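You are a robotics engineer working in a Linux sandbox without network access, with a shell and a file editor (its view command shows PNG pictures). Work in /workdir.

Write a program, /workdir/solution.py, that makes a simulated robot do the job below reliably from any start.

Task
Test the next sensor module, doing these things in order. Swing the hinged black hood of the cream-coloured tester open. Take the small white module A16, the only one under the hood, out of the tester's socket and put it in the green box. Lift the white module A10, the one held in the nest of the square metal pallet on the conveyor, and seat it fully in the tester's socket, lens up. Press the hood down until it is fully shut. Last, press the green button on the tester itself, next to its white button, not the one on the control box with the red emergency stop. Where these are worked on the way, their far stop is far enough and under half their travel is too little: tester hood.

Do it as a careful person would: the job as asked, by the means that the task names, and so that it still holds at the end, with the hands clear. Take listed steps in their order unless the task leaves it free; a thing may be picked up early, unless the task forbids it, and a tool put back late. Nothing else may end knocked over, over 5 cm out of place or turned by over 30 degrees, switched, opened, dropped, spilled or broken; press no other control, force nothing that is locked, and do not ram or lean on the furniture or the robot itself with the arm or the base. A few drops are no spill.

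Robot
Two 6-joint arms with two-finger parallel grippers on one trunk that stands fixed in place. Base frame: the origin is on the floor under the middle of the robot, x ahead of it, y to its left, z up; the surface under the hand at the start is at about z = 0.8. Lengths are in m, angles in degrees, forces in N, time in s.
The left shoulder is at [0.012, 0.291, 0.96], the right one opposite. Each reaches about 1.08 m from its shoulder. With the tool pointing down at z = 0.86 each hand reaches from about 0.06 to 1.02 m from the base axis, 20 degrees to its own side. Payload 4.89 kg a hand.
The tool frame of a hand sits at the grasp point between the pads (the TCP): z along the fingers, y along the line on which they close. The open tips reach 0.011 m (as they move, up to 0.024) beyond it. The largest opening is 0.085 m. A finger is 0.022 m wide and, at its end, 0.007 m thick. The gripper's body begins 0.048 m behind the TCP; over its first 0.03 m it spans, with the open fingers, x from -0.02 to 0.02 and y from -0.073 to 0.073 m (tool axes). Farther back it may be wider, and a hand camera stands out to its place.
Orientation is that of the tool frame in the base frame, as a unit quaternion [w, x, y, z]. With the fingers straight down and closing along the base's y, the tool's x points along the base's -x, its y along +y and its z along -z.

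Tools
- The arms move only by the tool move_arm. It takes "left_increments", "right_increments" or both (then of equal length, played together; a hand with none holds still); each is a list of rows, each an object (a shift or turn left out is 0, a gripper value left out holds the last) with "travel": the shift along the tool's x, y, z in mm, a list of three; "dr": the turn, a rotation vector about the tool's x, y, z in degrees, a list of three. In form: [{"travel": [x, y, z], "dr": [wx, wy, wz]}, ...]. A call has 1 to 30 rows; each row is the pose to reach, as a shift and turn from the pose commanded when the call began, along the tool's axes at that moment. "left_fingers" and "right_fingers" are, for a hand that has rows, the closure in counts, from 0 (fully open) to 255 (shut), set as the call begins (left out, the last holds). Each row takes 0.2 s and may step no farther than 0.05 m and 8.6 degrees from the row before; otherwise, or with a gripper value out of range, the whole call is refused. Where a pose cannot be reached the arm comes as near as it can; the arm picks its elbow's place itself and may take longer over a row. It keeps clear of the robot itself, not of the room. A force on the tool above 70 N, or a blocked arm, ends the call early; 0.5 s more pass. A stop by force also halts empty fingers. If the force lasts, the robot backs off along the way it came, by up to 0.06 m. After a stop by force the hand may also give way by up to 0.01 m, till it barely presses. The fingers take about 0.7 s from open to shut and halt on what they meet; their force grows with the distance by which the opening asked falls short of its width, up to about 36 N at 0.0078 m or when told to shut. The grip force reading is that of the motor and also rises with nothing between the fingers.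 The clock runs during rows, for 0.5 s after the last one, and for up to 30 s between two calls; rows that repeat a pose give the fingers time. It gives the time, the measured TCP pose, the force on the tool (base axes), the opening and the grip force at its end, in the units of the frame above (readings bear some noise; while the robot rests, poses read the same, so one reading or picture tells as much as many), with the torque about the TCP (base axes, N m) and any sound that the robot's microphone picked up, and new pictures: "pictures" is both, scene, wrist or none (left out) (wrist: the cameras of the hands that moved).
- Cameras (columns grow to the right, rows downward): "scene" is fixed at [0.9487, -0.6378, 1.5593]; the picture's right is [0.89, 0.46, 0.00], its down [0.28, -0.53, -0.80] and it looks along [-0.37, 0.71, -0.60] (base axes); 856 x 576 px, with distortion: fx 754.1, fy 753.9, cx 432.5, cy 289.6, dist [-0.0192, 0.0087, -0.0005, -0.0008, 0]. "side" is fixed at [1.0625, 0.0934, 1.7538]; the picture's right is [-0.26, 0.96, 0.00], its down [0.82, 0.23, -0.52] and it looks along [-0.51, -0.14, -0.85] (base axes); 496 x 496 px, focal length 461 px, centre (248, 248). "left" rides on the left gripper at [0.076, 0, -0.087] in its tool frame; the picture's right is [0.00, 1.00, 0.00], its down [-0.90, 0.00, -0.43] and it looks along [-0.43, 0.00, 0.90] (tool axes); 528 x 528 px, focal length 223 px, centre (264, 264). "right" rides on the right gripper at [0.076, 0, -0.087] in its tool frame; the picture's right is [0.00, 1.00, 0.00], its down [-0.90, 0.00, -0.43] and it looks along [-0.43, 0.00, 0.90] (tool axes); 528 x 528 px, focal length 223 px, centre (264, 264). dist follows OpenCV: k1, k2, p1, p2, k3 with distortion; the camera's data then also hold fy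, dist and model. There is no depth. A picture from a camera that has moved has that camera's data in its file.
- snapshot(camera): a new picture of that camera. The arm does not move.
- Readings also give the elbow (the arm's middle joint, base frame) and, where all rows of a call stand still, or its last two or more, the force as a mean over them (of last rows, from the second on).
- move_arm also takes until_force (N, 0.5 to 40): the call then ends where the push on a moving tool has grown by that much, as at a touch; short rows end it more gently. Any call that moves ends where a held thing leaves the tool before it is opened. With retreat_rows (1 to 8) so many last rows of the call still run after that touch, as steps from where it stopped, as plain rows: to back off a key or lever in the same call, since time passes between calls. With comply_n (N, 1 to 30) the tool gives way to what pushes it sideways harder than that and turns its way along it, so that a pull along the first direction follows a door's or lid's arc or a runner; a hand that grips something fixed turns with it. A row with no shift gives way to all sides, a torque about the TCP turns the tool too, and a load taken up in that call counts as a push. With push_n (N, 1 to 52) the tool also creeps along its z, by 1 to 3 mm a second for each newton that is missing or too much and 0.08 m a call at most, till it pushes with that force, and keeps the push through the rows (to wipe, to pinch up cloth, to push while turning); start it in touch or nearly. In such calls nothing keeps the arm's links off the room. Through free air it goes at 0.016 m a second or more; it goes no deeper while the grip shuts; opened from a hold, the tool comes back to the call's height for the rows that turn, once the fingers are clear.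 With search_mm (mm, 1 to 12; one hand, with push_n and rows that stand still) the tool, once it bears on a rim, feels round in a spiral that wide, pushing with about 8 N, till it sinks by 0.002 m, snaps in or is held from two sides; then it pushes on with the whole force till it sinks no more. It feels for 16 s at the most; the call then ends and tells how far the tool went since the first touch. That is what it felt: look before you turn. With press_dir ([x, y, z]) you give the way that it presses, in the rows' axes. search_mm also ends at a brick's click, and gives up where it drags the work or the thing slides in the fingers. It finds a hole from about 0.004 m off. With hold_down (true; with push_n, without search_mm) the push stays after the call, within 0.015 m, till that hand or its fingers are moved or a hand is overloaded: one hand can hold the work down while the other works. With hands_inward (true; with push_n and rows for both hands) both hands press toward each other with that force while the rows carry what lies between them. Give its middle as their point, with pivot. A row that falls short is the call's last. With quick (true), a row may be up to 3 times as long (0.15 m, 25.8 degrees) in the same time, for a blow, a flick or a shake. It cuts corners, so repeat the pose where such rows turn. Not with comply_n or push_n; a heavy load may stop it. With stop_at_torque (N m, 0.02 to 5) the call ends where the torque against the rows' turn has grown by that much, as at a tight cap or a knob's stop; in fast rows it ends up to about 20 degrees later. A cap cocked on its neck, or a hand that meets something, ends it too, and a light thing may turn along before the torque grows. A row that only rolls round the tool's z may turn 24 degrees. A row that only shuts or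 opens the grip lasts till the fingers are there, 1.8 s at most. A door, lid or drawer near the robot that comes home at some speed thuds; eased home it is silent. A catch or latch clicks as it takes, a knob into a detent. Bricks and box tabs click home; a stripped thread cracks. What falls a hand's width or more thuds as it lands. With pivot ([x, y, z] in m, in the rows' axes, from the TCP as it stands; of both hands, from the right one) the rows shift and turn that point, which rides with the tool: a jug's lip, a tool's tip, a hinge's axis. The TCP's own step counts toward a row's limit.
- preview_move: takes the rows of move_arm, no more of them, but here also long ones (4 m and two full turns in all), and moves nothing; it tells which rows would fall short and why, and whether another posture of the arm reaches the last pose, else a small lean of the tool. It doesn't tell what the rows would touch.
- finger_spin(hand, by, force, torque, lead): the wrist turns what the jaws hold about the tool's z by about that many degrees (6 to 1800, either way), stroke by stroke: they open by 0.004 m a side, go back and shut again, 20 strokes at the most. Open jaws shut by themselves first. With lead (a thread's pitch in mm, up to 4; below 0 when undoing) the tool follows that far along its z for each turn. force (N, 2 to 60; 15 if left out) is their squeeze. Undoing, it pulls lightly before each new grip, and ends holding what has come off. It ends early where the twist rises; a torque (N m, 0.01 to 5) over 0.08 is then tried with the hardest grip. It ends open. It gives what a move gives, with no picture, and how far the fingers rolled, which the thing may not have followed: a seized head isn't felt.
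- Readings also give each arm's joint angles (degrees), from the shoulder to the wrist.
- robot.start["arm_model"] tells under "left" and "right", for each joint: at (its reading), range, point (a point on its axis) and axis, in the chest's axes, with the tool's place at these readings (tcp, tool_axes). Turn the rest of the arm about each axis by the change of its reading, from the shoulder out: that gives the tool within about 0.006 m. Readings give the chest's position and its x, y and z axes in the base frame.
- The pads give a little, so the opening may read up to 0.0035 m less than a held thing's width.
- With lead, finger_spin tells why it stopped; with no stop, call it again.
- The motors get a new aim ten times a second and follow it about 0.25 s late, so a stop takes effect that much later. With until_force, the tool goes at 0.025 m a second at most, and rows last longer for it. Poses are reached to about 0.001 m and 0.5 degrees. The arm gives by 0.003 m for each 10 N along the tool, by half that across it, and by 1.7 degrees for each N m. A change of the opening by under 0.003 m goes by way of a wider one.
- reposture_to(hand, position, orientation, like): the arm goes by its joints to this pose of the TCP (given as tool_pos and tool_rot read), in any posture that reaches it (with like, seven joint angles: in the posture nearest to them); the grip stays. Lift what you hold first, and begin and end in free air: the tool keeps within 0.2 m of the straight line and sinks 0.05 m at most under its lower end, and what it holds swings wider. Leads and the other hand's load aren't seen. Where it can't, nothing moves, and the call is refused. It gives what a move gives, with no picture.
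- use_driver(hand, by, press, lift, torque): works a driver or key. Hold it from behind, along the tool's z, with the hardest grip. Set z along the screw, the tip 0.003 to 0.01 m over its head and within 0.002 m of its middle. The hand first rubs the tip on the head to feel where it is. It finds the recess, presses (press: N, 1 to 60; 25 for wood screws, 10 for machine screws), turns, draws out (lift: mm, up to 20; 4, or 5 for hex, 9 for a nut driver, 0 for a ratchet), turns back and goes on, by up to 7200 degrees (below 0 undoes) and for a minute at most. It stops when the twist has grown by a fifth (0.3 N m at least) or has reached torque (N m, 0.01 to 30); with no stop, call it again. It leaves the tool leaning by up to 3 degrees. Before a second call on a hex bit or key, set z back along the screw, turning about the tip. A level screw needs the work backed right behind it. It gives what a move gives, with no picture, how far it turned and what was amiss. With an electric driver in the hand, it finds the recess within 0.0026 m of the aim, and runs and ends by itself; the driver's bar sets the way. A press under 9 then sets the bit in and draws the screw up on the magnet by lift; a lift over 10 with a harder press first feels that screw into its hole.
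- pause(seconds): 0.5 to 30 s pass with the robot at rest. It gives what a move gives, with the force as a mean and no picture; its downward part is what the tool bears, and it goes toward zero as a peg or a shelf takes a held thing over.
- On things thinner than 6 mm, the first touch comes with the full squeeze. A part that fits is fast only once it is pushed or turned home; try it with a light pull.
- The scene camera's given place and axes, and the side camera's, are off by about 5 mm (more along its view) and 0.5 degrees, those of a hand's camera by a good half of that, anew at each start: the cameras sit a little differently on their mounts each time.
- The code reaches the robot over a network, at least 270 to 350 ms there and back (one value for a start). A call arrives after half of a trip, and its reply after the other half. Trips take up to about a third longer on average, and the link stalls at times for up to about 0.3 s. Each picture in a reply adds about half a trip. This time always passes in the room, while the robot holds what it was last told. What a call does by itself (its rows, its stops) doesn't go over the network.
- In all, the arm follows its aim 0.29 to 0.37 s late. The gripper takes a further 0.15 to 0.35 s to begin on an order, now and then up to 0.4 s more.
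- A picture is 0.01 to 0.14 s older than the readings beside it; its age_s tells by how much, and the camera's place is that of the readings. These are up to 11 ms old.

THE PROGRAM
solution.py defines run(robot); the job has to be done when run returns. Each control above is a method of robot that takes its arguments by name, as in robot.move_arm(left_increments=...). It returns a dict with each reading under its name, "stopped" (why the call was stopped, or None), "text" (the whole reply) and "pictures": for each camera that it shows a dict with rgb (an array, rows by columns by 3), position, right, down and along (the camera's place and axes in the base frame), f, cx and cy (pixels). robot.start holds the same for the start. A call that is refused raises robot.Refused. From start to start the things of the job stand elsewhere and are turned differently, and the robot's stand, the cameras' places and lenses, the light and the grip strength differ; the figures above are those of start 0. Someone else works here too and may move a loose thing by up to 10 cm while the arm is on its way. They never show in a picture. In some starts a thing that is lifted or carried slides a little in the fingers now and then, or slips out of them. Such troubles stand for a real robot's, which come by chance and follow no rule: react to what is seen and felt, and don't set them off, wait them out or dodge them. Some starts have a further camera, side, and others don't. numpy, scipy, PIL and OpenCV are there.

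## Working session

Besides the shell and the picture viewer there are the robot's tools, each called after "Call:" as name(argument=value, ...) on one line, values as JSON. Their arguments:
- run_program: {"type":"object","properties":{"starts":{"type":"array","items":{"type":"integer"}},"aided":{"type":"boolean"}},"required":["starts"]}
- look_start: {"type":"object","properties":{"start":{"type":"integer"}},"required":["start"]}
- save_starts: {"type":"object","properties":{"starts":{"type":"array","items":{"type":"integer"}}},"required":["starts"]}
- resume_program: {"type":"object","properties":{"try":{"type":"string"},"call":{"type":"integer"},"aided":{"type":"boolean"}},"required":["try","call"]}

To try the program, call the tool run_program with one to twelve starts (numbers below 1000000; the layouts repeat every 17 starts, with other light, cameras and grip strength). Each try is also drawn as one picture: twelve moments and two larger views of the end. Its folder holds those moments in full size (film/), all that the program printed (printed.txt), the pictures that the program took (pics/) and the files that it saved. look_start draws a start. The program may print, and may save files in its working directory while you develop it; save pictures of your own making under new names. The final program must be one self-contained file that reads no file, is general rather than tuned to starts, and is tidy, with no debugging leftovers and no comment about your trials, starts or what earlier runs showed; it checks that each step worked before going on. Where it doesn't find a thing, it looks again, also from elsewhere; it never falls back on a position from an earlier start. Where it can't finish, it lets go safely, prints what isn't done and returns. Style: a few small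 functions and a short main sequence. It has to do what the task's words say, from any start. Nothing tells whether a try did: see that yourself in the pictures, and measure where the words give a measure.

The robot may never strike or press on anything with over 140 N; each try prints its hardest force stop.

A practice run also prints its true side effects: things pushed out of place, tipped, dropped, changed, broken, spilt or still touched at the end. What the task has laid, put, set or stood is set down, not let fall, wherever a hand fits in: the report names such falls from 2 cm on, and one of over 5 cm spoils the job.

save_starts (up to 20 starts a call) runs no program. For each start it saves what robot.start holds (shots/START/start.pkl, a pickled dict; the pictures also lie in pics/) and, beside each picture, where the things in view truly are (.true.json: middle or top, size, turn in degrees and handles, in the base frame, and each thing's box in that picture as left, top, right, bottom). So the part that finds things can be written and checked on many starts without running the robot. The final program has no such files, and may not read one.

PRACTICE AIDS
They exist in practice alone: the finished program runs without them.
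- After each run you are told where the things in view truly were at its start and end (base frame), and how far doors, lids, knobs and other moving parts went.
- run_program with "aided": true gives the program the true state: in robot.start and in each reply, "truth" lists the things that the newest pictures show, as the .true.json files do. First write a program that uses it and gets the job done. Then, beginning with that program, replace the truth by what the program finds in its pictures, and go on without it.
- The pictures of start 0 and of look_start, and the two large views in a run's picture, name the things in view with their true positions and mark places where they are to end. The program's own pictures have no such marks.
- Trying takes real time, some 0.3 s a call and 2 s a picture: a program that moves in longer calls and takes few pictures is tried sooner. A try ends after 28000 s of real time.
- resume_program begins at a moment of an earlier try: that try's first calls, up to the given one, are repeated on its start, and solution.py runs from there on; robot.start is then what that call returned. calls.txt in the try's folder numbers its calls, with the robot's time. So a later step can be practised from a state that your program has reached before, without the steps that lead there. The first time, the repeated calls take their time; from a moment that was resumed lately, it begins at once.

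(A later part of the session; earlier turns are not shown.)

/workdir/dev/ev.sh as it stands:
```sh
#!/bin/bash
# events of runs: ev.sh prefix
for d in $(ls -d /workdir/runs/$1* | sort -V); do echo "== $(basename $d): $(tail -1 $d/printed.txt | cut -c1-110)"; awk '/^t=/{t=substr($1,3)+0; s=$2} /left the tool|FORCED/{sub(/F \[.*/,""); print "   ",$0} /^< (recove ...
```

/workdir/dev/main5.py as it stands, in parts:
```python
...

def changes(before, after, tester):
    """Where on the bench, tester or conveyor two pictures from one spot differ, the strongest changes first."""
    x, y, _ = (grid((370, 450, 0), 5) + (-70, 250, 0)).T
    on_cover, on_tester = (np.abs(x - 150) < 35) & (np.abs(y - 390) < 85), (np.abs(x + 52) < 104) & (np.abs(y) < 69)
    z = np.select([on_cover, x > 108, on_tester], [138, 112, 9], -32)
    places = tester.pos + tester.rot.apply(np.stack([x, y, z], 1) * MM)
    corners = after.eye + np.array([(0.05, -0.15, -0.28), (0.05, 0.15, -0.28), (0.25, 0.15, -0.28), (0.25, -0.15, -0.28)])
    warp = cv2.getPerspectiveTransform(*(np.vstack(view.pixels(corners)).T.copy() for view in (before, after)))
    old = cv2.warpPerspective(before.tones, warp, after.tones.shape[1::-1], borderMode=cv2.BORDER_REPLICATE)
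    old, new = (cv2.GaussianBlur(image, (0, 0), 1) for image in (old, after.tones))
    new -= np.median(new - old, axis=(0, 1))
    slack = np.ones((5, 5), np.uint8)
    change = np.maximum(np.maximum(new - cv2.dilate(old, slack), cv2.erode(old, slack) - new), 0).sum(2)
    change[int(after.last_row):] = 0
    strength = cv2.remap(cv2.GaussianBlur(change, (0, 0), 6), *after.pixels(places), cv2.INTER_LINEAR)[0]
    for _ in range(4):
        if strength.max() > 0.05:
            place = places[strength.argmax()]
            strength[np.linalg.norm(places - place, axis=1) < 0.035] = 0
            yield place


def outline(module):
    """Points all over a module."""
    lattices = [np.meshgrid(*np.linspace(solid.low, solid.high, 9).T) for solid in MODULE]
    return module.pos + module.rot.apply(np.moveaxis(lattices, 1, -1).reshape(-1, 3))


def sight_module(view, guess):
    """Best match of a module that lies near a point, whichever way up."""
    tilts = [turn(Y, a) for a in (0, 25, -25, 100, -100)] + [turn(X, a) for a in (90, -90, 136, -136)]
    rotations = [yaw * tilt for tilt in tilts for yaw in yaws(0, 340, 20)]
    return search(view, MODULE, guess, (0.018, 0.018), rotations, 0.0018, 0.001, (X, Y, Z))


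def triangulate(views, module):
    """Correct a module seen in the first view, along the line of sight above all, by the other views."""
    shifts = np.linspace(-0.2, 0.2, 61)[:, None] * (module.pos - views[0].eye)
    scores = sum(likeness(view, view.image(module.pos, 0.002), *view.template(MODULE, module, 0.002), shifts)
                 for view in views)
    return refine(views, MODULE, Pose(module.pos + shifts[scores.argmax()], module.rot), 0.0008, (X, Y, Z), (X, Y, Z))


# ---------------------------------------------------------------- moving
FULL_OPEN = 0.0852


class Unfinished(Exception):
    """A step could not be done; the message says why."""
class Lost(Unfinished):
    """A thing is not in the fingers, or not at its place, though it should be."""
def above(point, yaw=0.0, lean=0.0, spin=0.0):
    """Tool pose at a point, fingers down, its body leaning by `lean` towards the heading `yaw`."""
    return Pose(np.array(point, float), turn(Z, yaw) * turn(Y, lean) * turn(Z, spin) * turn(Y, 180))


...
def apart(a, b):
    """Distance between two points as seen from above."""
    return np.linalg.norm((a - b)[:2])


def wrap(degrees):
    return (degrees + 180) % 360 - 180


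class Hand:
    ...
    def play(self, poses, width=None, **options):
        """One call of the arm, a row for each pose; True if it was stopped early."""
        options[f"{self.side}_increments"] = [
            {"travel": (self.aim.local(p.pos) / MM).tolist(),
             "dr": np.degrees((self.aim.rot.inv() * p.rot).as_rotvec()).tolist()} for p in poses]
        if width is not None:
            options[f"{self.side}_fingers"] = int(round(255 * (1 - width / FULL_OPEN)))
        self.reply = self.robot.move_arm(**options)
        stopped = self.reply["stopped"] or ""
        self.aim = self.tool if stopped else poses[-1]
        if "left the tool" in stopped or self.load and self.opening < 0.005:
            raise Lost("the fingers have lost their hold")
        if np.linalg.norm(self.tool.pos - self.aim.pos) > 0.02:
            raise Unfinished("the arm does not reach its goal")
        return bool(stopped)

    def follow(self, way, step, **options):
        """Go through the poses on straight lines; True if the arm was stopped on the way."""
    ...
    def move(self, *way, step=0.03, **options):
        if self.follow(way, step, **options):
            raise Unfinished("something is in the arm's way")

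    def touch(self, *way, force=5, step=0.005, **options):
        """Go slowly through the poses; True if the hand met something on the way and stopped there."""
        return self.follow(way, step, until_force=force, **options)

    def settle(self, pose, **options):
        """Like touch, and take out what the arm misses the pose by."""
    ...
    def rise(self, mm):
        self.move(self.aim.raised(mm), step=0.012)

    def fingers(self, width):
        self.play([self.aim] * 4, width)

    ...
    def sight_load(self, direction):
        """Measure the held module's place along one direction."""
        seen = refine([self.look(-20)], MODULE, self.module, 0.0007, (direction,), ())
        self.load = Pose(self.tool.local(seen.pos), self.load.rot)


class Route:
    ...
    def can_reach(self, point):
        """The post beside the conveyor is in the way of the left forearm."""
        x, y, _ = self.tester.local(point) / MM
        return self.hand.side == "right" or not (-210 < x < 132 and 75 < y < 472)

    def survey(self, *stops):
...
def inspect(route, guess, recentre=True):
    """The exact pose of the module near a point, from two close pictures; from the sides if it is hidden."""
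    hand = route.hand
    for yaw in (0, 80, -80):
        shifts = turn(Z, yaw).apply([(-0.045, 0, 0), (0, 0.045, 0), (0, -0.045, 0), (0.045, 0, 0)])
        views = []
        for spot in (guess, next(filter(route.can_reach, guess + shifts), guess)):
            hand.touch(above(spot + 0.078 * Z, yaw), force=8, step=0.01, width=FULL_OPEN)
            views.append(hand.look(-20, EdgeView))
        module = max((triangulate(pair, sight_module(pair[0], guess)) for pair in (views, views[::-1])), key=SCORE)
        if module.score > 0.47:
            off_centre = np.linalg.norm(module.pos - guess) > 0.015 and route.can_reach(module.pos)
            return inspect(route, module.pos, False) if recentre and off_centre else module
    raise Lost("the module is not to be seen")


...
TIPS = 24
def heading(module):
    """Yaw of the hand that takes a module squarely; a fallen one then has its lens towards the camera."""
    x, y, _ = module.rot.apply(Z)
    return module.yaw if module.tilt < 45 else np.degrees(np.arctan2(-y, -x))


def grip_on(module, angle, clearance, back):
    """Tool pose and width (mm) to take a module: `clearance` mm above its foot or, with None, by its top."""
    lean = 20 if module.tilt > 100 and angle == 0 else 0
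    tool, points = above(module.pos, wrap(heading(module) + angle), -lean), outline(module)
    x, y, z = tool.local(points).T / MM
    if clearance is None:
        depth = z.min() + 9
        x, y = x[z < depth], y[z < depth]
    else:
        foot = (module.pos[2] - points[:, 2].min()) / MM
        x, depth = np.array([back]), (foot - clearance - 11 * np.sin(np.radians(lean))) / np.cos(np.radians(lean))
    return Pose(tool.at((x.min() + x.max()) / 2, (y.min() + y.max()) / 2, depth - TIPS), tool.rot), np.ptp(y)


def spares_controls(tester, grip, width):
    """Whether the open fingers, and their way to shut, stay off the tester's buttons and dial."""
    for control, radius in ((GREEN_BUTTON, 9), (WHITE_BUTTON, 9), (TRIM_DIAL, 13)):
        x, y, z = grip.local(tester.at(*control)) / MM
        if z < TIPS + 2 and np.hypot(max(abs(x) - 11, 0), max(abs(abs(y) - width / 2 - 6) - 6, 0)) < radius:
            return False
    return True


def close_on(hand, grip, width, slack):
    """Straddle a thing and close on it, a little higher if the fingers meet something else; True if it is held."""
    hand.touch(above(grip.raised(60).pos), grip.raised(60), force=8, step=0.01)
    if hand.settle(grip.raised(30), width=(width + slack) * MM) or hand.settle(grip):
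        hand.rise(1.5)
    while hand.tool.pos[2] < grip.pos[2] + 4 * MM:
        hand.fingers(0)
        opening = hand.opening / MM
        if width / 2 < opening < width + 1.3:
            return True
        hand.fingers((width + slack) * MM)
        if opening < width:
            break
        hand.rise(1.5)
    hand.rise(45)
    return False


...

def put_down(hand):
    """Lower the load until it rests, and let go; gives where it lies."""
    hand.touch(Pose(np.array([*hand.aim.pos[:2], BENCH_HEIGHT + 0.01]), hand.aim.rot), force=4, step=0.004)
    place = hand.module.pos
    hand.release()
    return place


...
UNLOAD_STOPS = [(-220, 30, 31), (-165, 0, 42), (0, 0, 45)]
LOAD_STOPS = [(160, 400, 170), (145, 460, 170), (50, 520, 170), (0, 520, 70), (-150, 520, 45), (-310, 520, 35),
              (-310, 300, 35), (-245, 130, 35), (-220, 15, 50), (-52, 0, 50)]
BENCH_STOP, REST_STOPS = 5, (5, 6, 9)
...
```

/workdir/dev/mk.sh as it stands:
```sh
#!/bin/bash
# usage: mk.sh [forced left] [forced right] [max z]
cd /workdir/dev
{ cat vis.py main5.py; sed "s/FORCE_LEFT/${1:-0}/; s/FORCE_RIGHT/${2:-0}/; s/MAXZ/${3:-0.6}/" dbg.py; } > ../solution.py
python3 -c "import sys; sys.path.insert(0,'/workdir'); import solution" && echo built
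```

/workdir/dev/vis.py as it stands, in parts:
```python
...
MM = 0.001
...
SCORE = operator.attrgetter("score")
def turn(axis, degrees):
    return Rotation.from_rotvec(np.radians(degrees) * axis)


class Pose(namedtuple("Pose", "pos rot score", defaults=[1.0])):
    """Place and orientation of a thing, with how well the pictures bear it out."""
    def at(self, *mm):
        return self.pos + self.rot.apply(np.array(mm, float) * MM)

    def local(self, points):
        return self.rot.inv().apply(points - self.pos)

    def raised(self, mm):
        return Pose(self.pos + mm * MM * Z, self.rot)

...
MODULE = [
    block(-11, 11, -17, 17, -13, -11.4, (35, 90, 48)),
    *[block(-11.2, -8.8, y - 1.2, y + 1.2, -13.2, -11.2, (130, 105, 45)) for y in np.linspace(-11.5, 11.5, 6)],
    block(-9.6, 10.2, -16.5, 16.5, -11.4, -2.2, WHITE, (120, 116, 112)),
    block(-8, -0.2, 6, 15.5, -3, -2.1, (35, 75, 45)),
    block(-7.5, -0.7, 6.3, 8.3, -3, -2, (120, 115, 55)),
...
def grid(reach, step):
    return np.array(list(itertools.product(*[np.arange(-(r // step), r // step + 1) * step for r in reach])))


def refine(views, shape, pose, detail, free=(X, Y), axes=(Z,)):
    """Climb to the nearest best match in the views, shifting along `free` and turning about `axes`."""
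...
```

```bash
cd /workdir/dev; cp main5.py main6.py; sed -i 's/main5.py/main6.py/' mk.sh
python3 - <<'EOF'
s=open('main6.py').read()
def rep(a,b):
    global s
    assert s.count(a)==1,(s.count(a),a)
    s=s.replace(a,b)
rep('''    on_cover, on_tester = (np.abs(x - 150) < 35) & (np.abs(y - 390) < 85), (np.abs(x + 52) < 104) & (np.abs(y) < 69)
    z = np.select([on_cover, x > 108, on_tester], [138, 112, 9], -32)
''','''    z = np.full(len(x), -32)
    for x0, x1, y0, y1, level in RAISED:
        z[(x0 < x) & (x < x1) & (y0 < y) & (y < y1)] = level
''')
rep('''def changes(before''','''# Where a module lies higher than on the bench (mm from the socket): tester, sensor, conveyor, pallet's cover.
RAISED = [(-156, 52, -69, 69, 9), (55, 108, 480, 530, 18), (108, 999, -999, 999, 112), (115, 185, 305, 475, 138)]


def changes(before''')
rep('''    for _ in range(4):
        if strength.max() > 0.05:''','''    for _ in range(8):
        if strength.max() > 0.05:''')
rep('''    """Points all over a module."""
    lattices = [np.meshgrid(*np.linspace(solid.low, solid.high, 9).T) for solid in MODULE]
    return module.pos + module.rot.apply(np.moveaxis(lattices, 1, -1).reshape(-1, 3))
''','''    """Points all over a module's body and its tapering lens."""
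    body = grid((5, 5, 5), 1) / 5 * (11, 17, 5.5) - 7.5 * Z
    lens = [(r * np.cos(a), r * np.sin(a) - 3.7, z) for a in np.radians(range(0, 360, 30))
            for r, z in np.linspace((8, 2.5), (4.8, 13.5), 8)]
    return module.pos + module.rot.apply(np.vstack([body, lens]) * MM)
''')
rep('''        """One call of the arm, a row for each pose; True if it was stopped early."""''','''        """One call of the arm, a row for each pose; True if it was stopped or fell short."""''')
rep('''        self.aim = self.tool if stopped else poses[-1]
        if "left the tool" in stopped or self.load and self.opening < 0.005:
            raise Lost("the fingers have lost their hold")
        if np.linalg.norm(self.tool.pos - self.aim.pos) > 0.02:
            raise Unfinished("the arm does not reach its goal")
        return bool(stopped)
''','''        early = bool(stopped) or "out of reach" in self.reply["text"]
        self.aim = self.tool if early else poses[-1]
        if "left the tool" in stopped or self.load and self.opening < 0.005:
            raise Lost("the fingers have lost their hold")
        return early
''')
rep('''        if self.follow(way, step, **options):
            raise Unfinished("something is in the arm's way")
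''','''        self.follow(way, step, **options)
        if self.reply["stopped"] or np.linalg.norm(self.tool.pos - way[-1].pos) > 0.02:
            raise Unfinished("the arm does not get to its goal")
''')
rep('''        """The post beside the conveyor is in the way of the left forearm."""
        x, y, _ = self.tester.local(point) / MM
        return self.hand.side == "right" or not (-210 < x < 132 and 75 < y < 472)
''','''        """The left hand cannot work close to its shoulder, nor where its forearm would meet the conveyor's post."""
        x, y, _ = self.tester.local(point) / MM
        by_post = -210 < x < 132 and 75 < y < 472
        return self.hand.side == "right" or not by_post and apart(point, LEFT_SHOULDER) > 0.28
''')
rep('''FULL_OPEN = 0.0852
''','''FULL_OPEN = 0.0852
LEFT_SHOULDER = np.array([0.012, 0.291, 0.96])
''')
rep('''    """The exact pose of the module near a point, from two close pictures; from the sides if it is hidden."""
    hand = route.hand
    for yaw in (0, 80, -80):
        shifts = turn(Z, yaw).apply([(-0.045, 0, 0), (0, 0.045, 0), (0, -0.045, 0), (0.045, 0, 0)])
        views = []
''','''    """The exact pose of the module near a point, from two close pictures, and more from the sides if need be."""
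    hand, views, found = route.hand, [], []
    for yaw, least in ((0, 0.52), (80, 0.47), (-80, 0.42)):
        shifts = turn(Z, yaw).apply([(-0.045, 0, 0), (0, 0.045, 0), (0, -0.045, 0), (0.045, 0, 0)])
''')
rep('''        module = max((triangulate(pair, sight_module(pair[0], guess)) for pair in (views, views[::-1])), key=SCORE)
        if module.score > 0.47:
''','''        found += [sight_module(view, guess) for view in views[-2:]]
        XXX
        if module.score > least:
''')
s=s.replace('''        found += [sight_module(view, guess) for view in views[-2:]]
        XXX
''','''        found += [triangulate(pair, sight_module(pair[0], guess)) for pair in itertools.permutations(views[-2:])]
        module = max((refine(views, MODULE, pose, 0.0008, (X, Y, Z), (X, Y, Z)) for pose in found), key=SCORE)
''')
a=s.index('def grip_on('); b=s.index('def spares_controls')
s=s[:a]+'''def grip_on(module, angle, aside, clearance):
    """Tool pose to take a module: `aside` mm off its middle and `clearance` mm above its foot, or else by its top."""
    lean = 20 if module.tilt > 100 and angle == 0 else 0
    tool, points = above(module.pos, wrap(heading(module) + angle), -lean), outline(module)
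    x, y, z = tool.local(points).T / MM
    if clearance is None:
        depth = z.min() + 9
        x, y = x[z < depth], y[z < depth]
    else:
        foot = (module.pos[2] - points[:, 2].min()) / MM
        x, depth = np.array([aside]), (foot - clearance - 11 * np.sin(np.radians(lean))) / np.cos(np.radians(lean))
    return Pose(tool.at((x.min() + x.max()) / 2, (y.min() + y.max()) / 2, depth - TIPS), tool.rot)


def span(module, tool, overlap=0):
    """Width (mm) of what lies between the fingers of a module, `overlap` mm or more from their tips."""
    x, y, z = tool.local(outline(module)).T / MM
    between = y[(np.abs(x) < 12) & (z < TIPS - overlap)]
    return np.ptp(between) if len(between) else 0


'''+s[b:]
a=s.index('def close_on('); b=s.index('def put_down')
s=s[:a]+'''def close_on(hand, module, grip, slack, least):
    """Straddle a module and close on it, higher if the fingers meet something; True if they hold `least` mm or more."""
    width = span(module, grip)
    hand.touch(above(grip.raised(60).pos), grip.raised(60), force=8, step=0.01)
    if hand.settle(grip.raised(30), width=(width + slack) * MM) or hand.settle(grip):
        hand.rise(1.5)
    while span(module, hand.tool, 4) > least:
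        hand.fingers(0)
        opening = hand.opening / MM
        if least < opening < width + 1.3:
            return True
        hand.fingers((width + slack) * MM)
        if opening < width:
            break
        hand.rise(1.5)
    hand.rise(45)
    return False


def pick(route, module, back=0):
    """Take a module with the first grip for which there is room, `back` mm behind its middle."""
    hand, angles = route.hand, (0, 180, 90, -90)
    low = 4.4 if apart(module.pos, route.tester.pos) < 0.01 else 3  # the socket's guides are 3 mm high
    deep = [(angle, aside, low, slack, 18) for angle in angles for aside, slack in ((back, 12), (7, 8), (-7, 8))]
    for angle, aside, clearance, slack, least in deep + [(angle, 0, None, 12, 7) for angle in angles]:
        grip = grip_on(module, angle, aside, clearance)
        if abs(grip.yaw) < 100 and spares_controls(route.tester, grip, span(module, grip)):
            if close_on(hand, module, grip, slack, least):
                hand.load = Pose(hand.tool.local(module.pos) * (1, 0, 1), hand.tool.rot.inv() * module.rot)
                hand.sight_load(grip.rot.apply(X))
                return hand.rise(12)
            module = inspect(route, module.pos)
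    raise Lost("there is no room for the fingers beside the module")


'''+s[b:]
rep('''(-150, 520, 45), (-310, 520, 35),
              (-310, 300, 35),''','''(-150, 520, 45), (-280, 520, 35),
              (-280, 300, 35),''')
open('main6.py','w').write(s)
EOF
./mk.sh 0 0; cat t20.py | head -30; grep -h "^< inspect \[" /workdir/runs/01[2-7]*/log.txt | awk '{print $NF}' | sort | uniq -c | tr '\n' ';'; grep -rh "out of reach" /workdir/runs/01[4-7]*/*.txt | head -3 | cut -c1-600
```

```text
built
import sys; sys.path.insert(0,'/workdir')
from solution import *
np.set_printoptions(suppress=True, precision=1)
def show(name, m, back=0):
    print(name)
    for c in (3, None):
        for a in (0,180,90,-90):
            g,w=grip_on(m,a,c,back)
            if abs(g.yaw)<100: print('  ',c,a,(g.pos-m.pos)/MM,'yaw %.0f w %.1f'%(g.yaw,w), spares_controls(Pose(np.array([.622,-.055,.844]),turn(Z,0)),g,w))
P=np.array([0.7,0.3,0.857])
show('upright',Pose(P,turn(Z,0)),3)
show('side',Pose(P,turn(Y,-100)))
show('upside',Pose(P,turn(X,136)))
show('s33',Pose(np.array([0.5057,-0.0581,0.8563]),turn(Z,26)*turn(Y,23)))
show('s33b',Pose(np.array([0.5057,-0.0581,0.8563]),turn(Z,26)*turn(X,-23)))
      3 0.47;      3 0.48;      3 0.49;      3 0.50;      5 0.51;      7 0.52;      7 0.53;      5 0.54;     12 0.55;     11 0.56;      4 0.57;      9 0.58;      8 0.59;      6 0.60;      3 0.61;      5 0.62;     10 0.63;      8 0.64;      2 0.65;      4 0.66;      5 0.67;      1 0.69;      1 0.70;      2 0.71;      1 0.72;[0.2562, 0.4399, 0.9049] None | ["left hand out of reach, approached as far as the arm can: row 6 (row 6: the arm would meet the robot's body; short by 0.011 m and 0.0 degrees)", "left joints allow a turn about the tool's z of: [0.0, -10.0]"]
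[0.2563, 0.4399, 0.9049] None | ["left hand out of reach, approached as far as the arm can: row 1 (row 1: the arm would meet the robot's body; short by 0.005 m and 0.0 degrees)", "left joints allow a turn about the tool's z of: [0.0, -10.0]"]
```

```bash
cd /workdir/dev; ls /workdir/runs | tail -22; ./ev.sh 014_start36 30; cat /workdir/runs/014_start36/printed.txt | tail -5
```

```text
012_start22
012_start23
012_start25
013_start26
013_start27
013_start28
013_start29
013_start30
013_start31
013_start32
013_start33
014_start26
014_start27
014_start30
014_start33
014_start34
014_start35
014_start36
014_start37
015_start36
016_start36
017_start0
== 014_start36: Stopped: the module is lost, or lies where the arm cannot get at it. Not done: put A16 in the green box, seat 
 FORCED DROP [ 0.314 -0.001 0.876]
 152.8 r < inspect raised Lost('the module is not to be seen')
 210.2 r < inspect raised Lost('the module is not to be seen')
 263.2 r < inspect raised Lost('the module is not to be seen')
 312.5 r < inspect raised Lost('the module is not to be seen')
 369.3 r < inspect raised Lost('the module is not to be seen')
 419.8 r < inspect raised Lost('the module is not to be seen')
 419.8 r < recover raised Unfinished('the module is lost, or lies where the arm cannot get at it')
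Stopped: the module is lost, or lies where the arm cannot get at it. Not done: put A16 in the green box, seat A10, shut the hood, press the green button.
```

```bash
cd /workdir/dev; grep -n -B14 -A14 "FORCED" /workdir/runs/014_start36/log.txt | cut -c1-260; ls /workdir/runs/014_start36 /workdir/runs/014_start36/film | head -60; cat /workdir/runs/014_start36/calls.txt | sed -n 1,5p
```

```text
31-> pick
32-> close_on
33-t=57.4 r [ 0.6226 -0.0546  0.9322] err [-0.7 -1.3 -0.6] [-0.  -0.2  0.3] F [0.2, 0.1, 0.5] w 0.0853  
34-t=60.2 r [ 0.6226 -0.0546  0.9022] err [-0.6 -1.3 -1. ] [-0.  -0.2  0.3] F [0.1, 0.2, -0.4] w 0.0462  
35-t=61.8 r [ 0.6226 -0.0546  0.9022] err [-0.1 -0.4 -0.2] [-0.  -0.2  0.3] F [0.7, 0.4, -0.3] w 0.0462  
36-t=64.5 r [ 0.6226 -0.0546  0.8722] err [-0.   0.7 -0. ] [-0.  -0.2  0.3] F [0.4, -0.2, -0.5] w 0.0462  
37-t=66.6 r [ 0.6226 -0.0539  0.8722] err [0.  0.  0.2] [-0.  -0.2  0.3] F [-0.1, 0.5, 0.8] w 0.0344  
38-< close_on True
39-  LOOK 7 [([-0.3, -0.1, 14.4], [0.623, -0.054, 0.858], -91.0, 1)] [([0.234, 0.016, 0.817], -20.0)]
40-  LOAD [-1.  0. -0.] [-0.6 -0.  15.4]
41-t=69.0 r [ 0.6226 -0.0539  0.8842] err [-0.4 -0.8  0.2] [-0.  -0.2  0.3] F [-0.2, -0.3, 0.7] w 0.0344  
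42-< pick None
43-t=72.6 r [ 0.403  -0.023   0.8756] err [ 0.6 -0.  -0.2] [0.1 0.1 0.2] F [0.0, -0.3, -0.5] w 0.0344  
44-t=74.5 r [ 0.3135 -0.0013  0.8756] err [-0.1  1.6  0.3] [ 0.1 -0.1 -0.1] F [0.6, 0.0, -0.2] w 0.0343  
45:FORCED DROP [ 0.314 -0.001  0.876]
46-t=76.3 r [0.2331 0.0182 0.8756] err [-0.2 -0.3  0.1] [-0.  -0.2  0.1] F [0.5, 0.2, -0.2] w 0.06  
47-t=78.9 r [0.2331 0.0182 0.8756] err [-0.1 -0.3  0.1] [-0.  -0.2  0.1] F [-0.6, -0.3, 0.0] w 0.0003  
48-> recover
49-t=82.5 r [ 0.403 -0.023  0.999] err [-0.8 -0.7  0.8] [ 0.   0.  -0.1] F [-0.6, -2.0, 0.1] w 0.0851  
50-  LOOK 8 [([72.5, 19.7, 188.8], [0.33, -0.003, 0.811], -81.0, 90)] [([0.263, -0.05, 0.817], -12.0)]
51-  FIT ['MODULE'] [ 0.2004 -0.0813  0.812 ] yaw -4.5 tilt 91 score 0.43 from [ 0.217 -0.086  0.812]
52-  FIT ['MODULE'] [0.2054 0.0548 0.812 ] yaw -47.5 tilt 99 score 0.12 from [0.204 0.059 0.812]
53-  FIT ['MODULE'] [ 0.2696 -0.1196  0.812 ] yaw 78.7 tilt 97 score 0.49 from [ 0.262 -0.101  0.812]
54-  FIT ['MODULE'] [0.2194 0.0091 0.812 ] yaw -166.0 tilt 86 score 0.35 from [0.204 0.024 0.812]
55-> is_missed
56-< is_missed True
57-> is_missed
58-< is_missed True
59-> is_missed
/workdir/runs/014_start36:
calls.txt
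film
film.png
log.txt
look00.pkl
look01.pkl
look02.pkl
look03.pkl
look04.pkl
look05.pkl
look06.pkl
look07.pkl
look08.pkl
look09.pkl
look10.pkl
look11.pkl
look12.pkl
look13.pkl
look14.pkl
look15.pkl
look16.pkl
look17.pkl
look18.pkl
look19.pkl
look20.pkl
look21.pkl
look22.pkl
look23.pkl
look24.pkl
look25.pkl
look26.pkl
look27.pkl
look28.pkl
look29.pkl
look30.pkl
look31.pkl
look32.pkl
look33.pkl
look34.pkl
look35.pkl
look36.pkl
look37.pkl
look38.pkl
look39.pkl
look40.pkl
look41.pkl
look42.pkl
look43.pkl
look44.pkl
look45.pkl
pics
printed.txt
solution.py

/workdir/runs/014_start36/film:
00_0s.png
01_21s.png
02_44s.png
03_64s.png
1 4.8 s move_arm
2 8.0 s move_arm
3 8.3 s snapshot
4 10.8 s snapshot
5 15.1 s move_arm
```

```bash
cd /workdir/dev; grep -n "_FORCE = \|rng.random() < d" /workdir/runs/014_start36/solution.py; sed -i 's/g,w=grip_on(m,a,c,back)/g=grip_on(m,a,back,c); w=span(m,g)/; s/w %.1f.%(g.yaw,w)/w %.1f %.1f'"'"'%(g.yaw,w,span(m,g,4))/' t20.py; python3 t20.py; ./mk.sh 2 1 0.6
```

```text
899:_FORCE = dict(left=2, right=1)
921:            if rng.random() < d / (0.6 if h.side == "left" else 0.25) and p.tilt > 175:
upright
   3 0 [-3.  0. 14.] yaw -0 w 34.0 34.0 True
   3 90 [ 0. -3. 14.] yaw 90 w 22.0 22.0 True
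   3 -90 [ 0.  3. 14.] yaw -90 w 22.0 22.0 True
   None 0 [ 0.  -3.7 28.5] yaw -0 w 14.2 12.3 True
   None 90 [ 0.  -3.7 28.5] yaw 90 w 14.2 12.3 True
   None -90 [ 0.  -3.7 28.5] yaw -90 w 14.2 12.3 True
side
   3 0 [ 0.   0.  16.5] yaw -0 w 34.0 34.0 True
   3 90 [ 0.3  0.  16.5] yaw 90 w 28.5 27.7 True
   3 -90 [ 0.3  0.  16.5] yaw -90 w 28.5 27.7 True
   None 0 [ 1.3  0.  28.1] yaw -0 w 34.0 34.0 True
   None 90 [ 1.3  0.  28.1] yaw 90 w 22.1 11.6 True
   None -90 [ 1.3  0.  28.1] yaw -90 w 22.1 11.6 True
upside
   3 0 [ 0.  -5.  13.7] yaw 90 w 22.0 22.0 True
   3 180 [ 0.   0.  11.4] yaw -90 w 22.0 22.0 True
   3 -90 [ 0.   5.2 11.4] yaw -0 w 32.1 32.1 True
   None 0 [  0.  -11.6  34.1] yaw 90 w 22.0 22.0 True
   None 180 [ 0.  -3.4 36.2] yaw -90 w 22.0 22.0 True
   None -90 [ 0.  -3.4 36.2] yaw -0 w 15.0 9.5 True
s33
   3 0 [ 0.   0.  10.7] yaw 26 w 34.0 34.0 False
   3 -90 [-2.5 -1.2 10.7] yaw -64 w 24.9 24.9 False
   None 0 [ 3.1 -2.6 29.3] yaw 26 w 13.3 11.4 True
   None -90 [ 3.1 -2.6 29.3] yaw -64 w 16.1 11.9 True
s33b
   3 0 [ 1.3 -2.6  8.4] yaw 26 w 35.6 35.6 False
   3 -90 [0.  0.  8.4] yaw -64 w 22.0 22.0 False
   None 0 [ 0.8 -1.6 30.7] yaw 26 w 16.1 11.9 True
   None -90 [ 0.8 -1.6 30.7] yaw -64 w 13.3 11.4 True
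built
```

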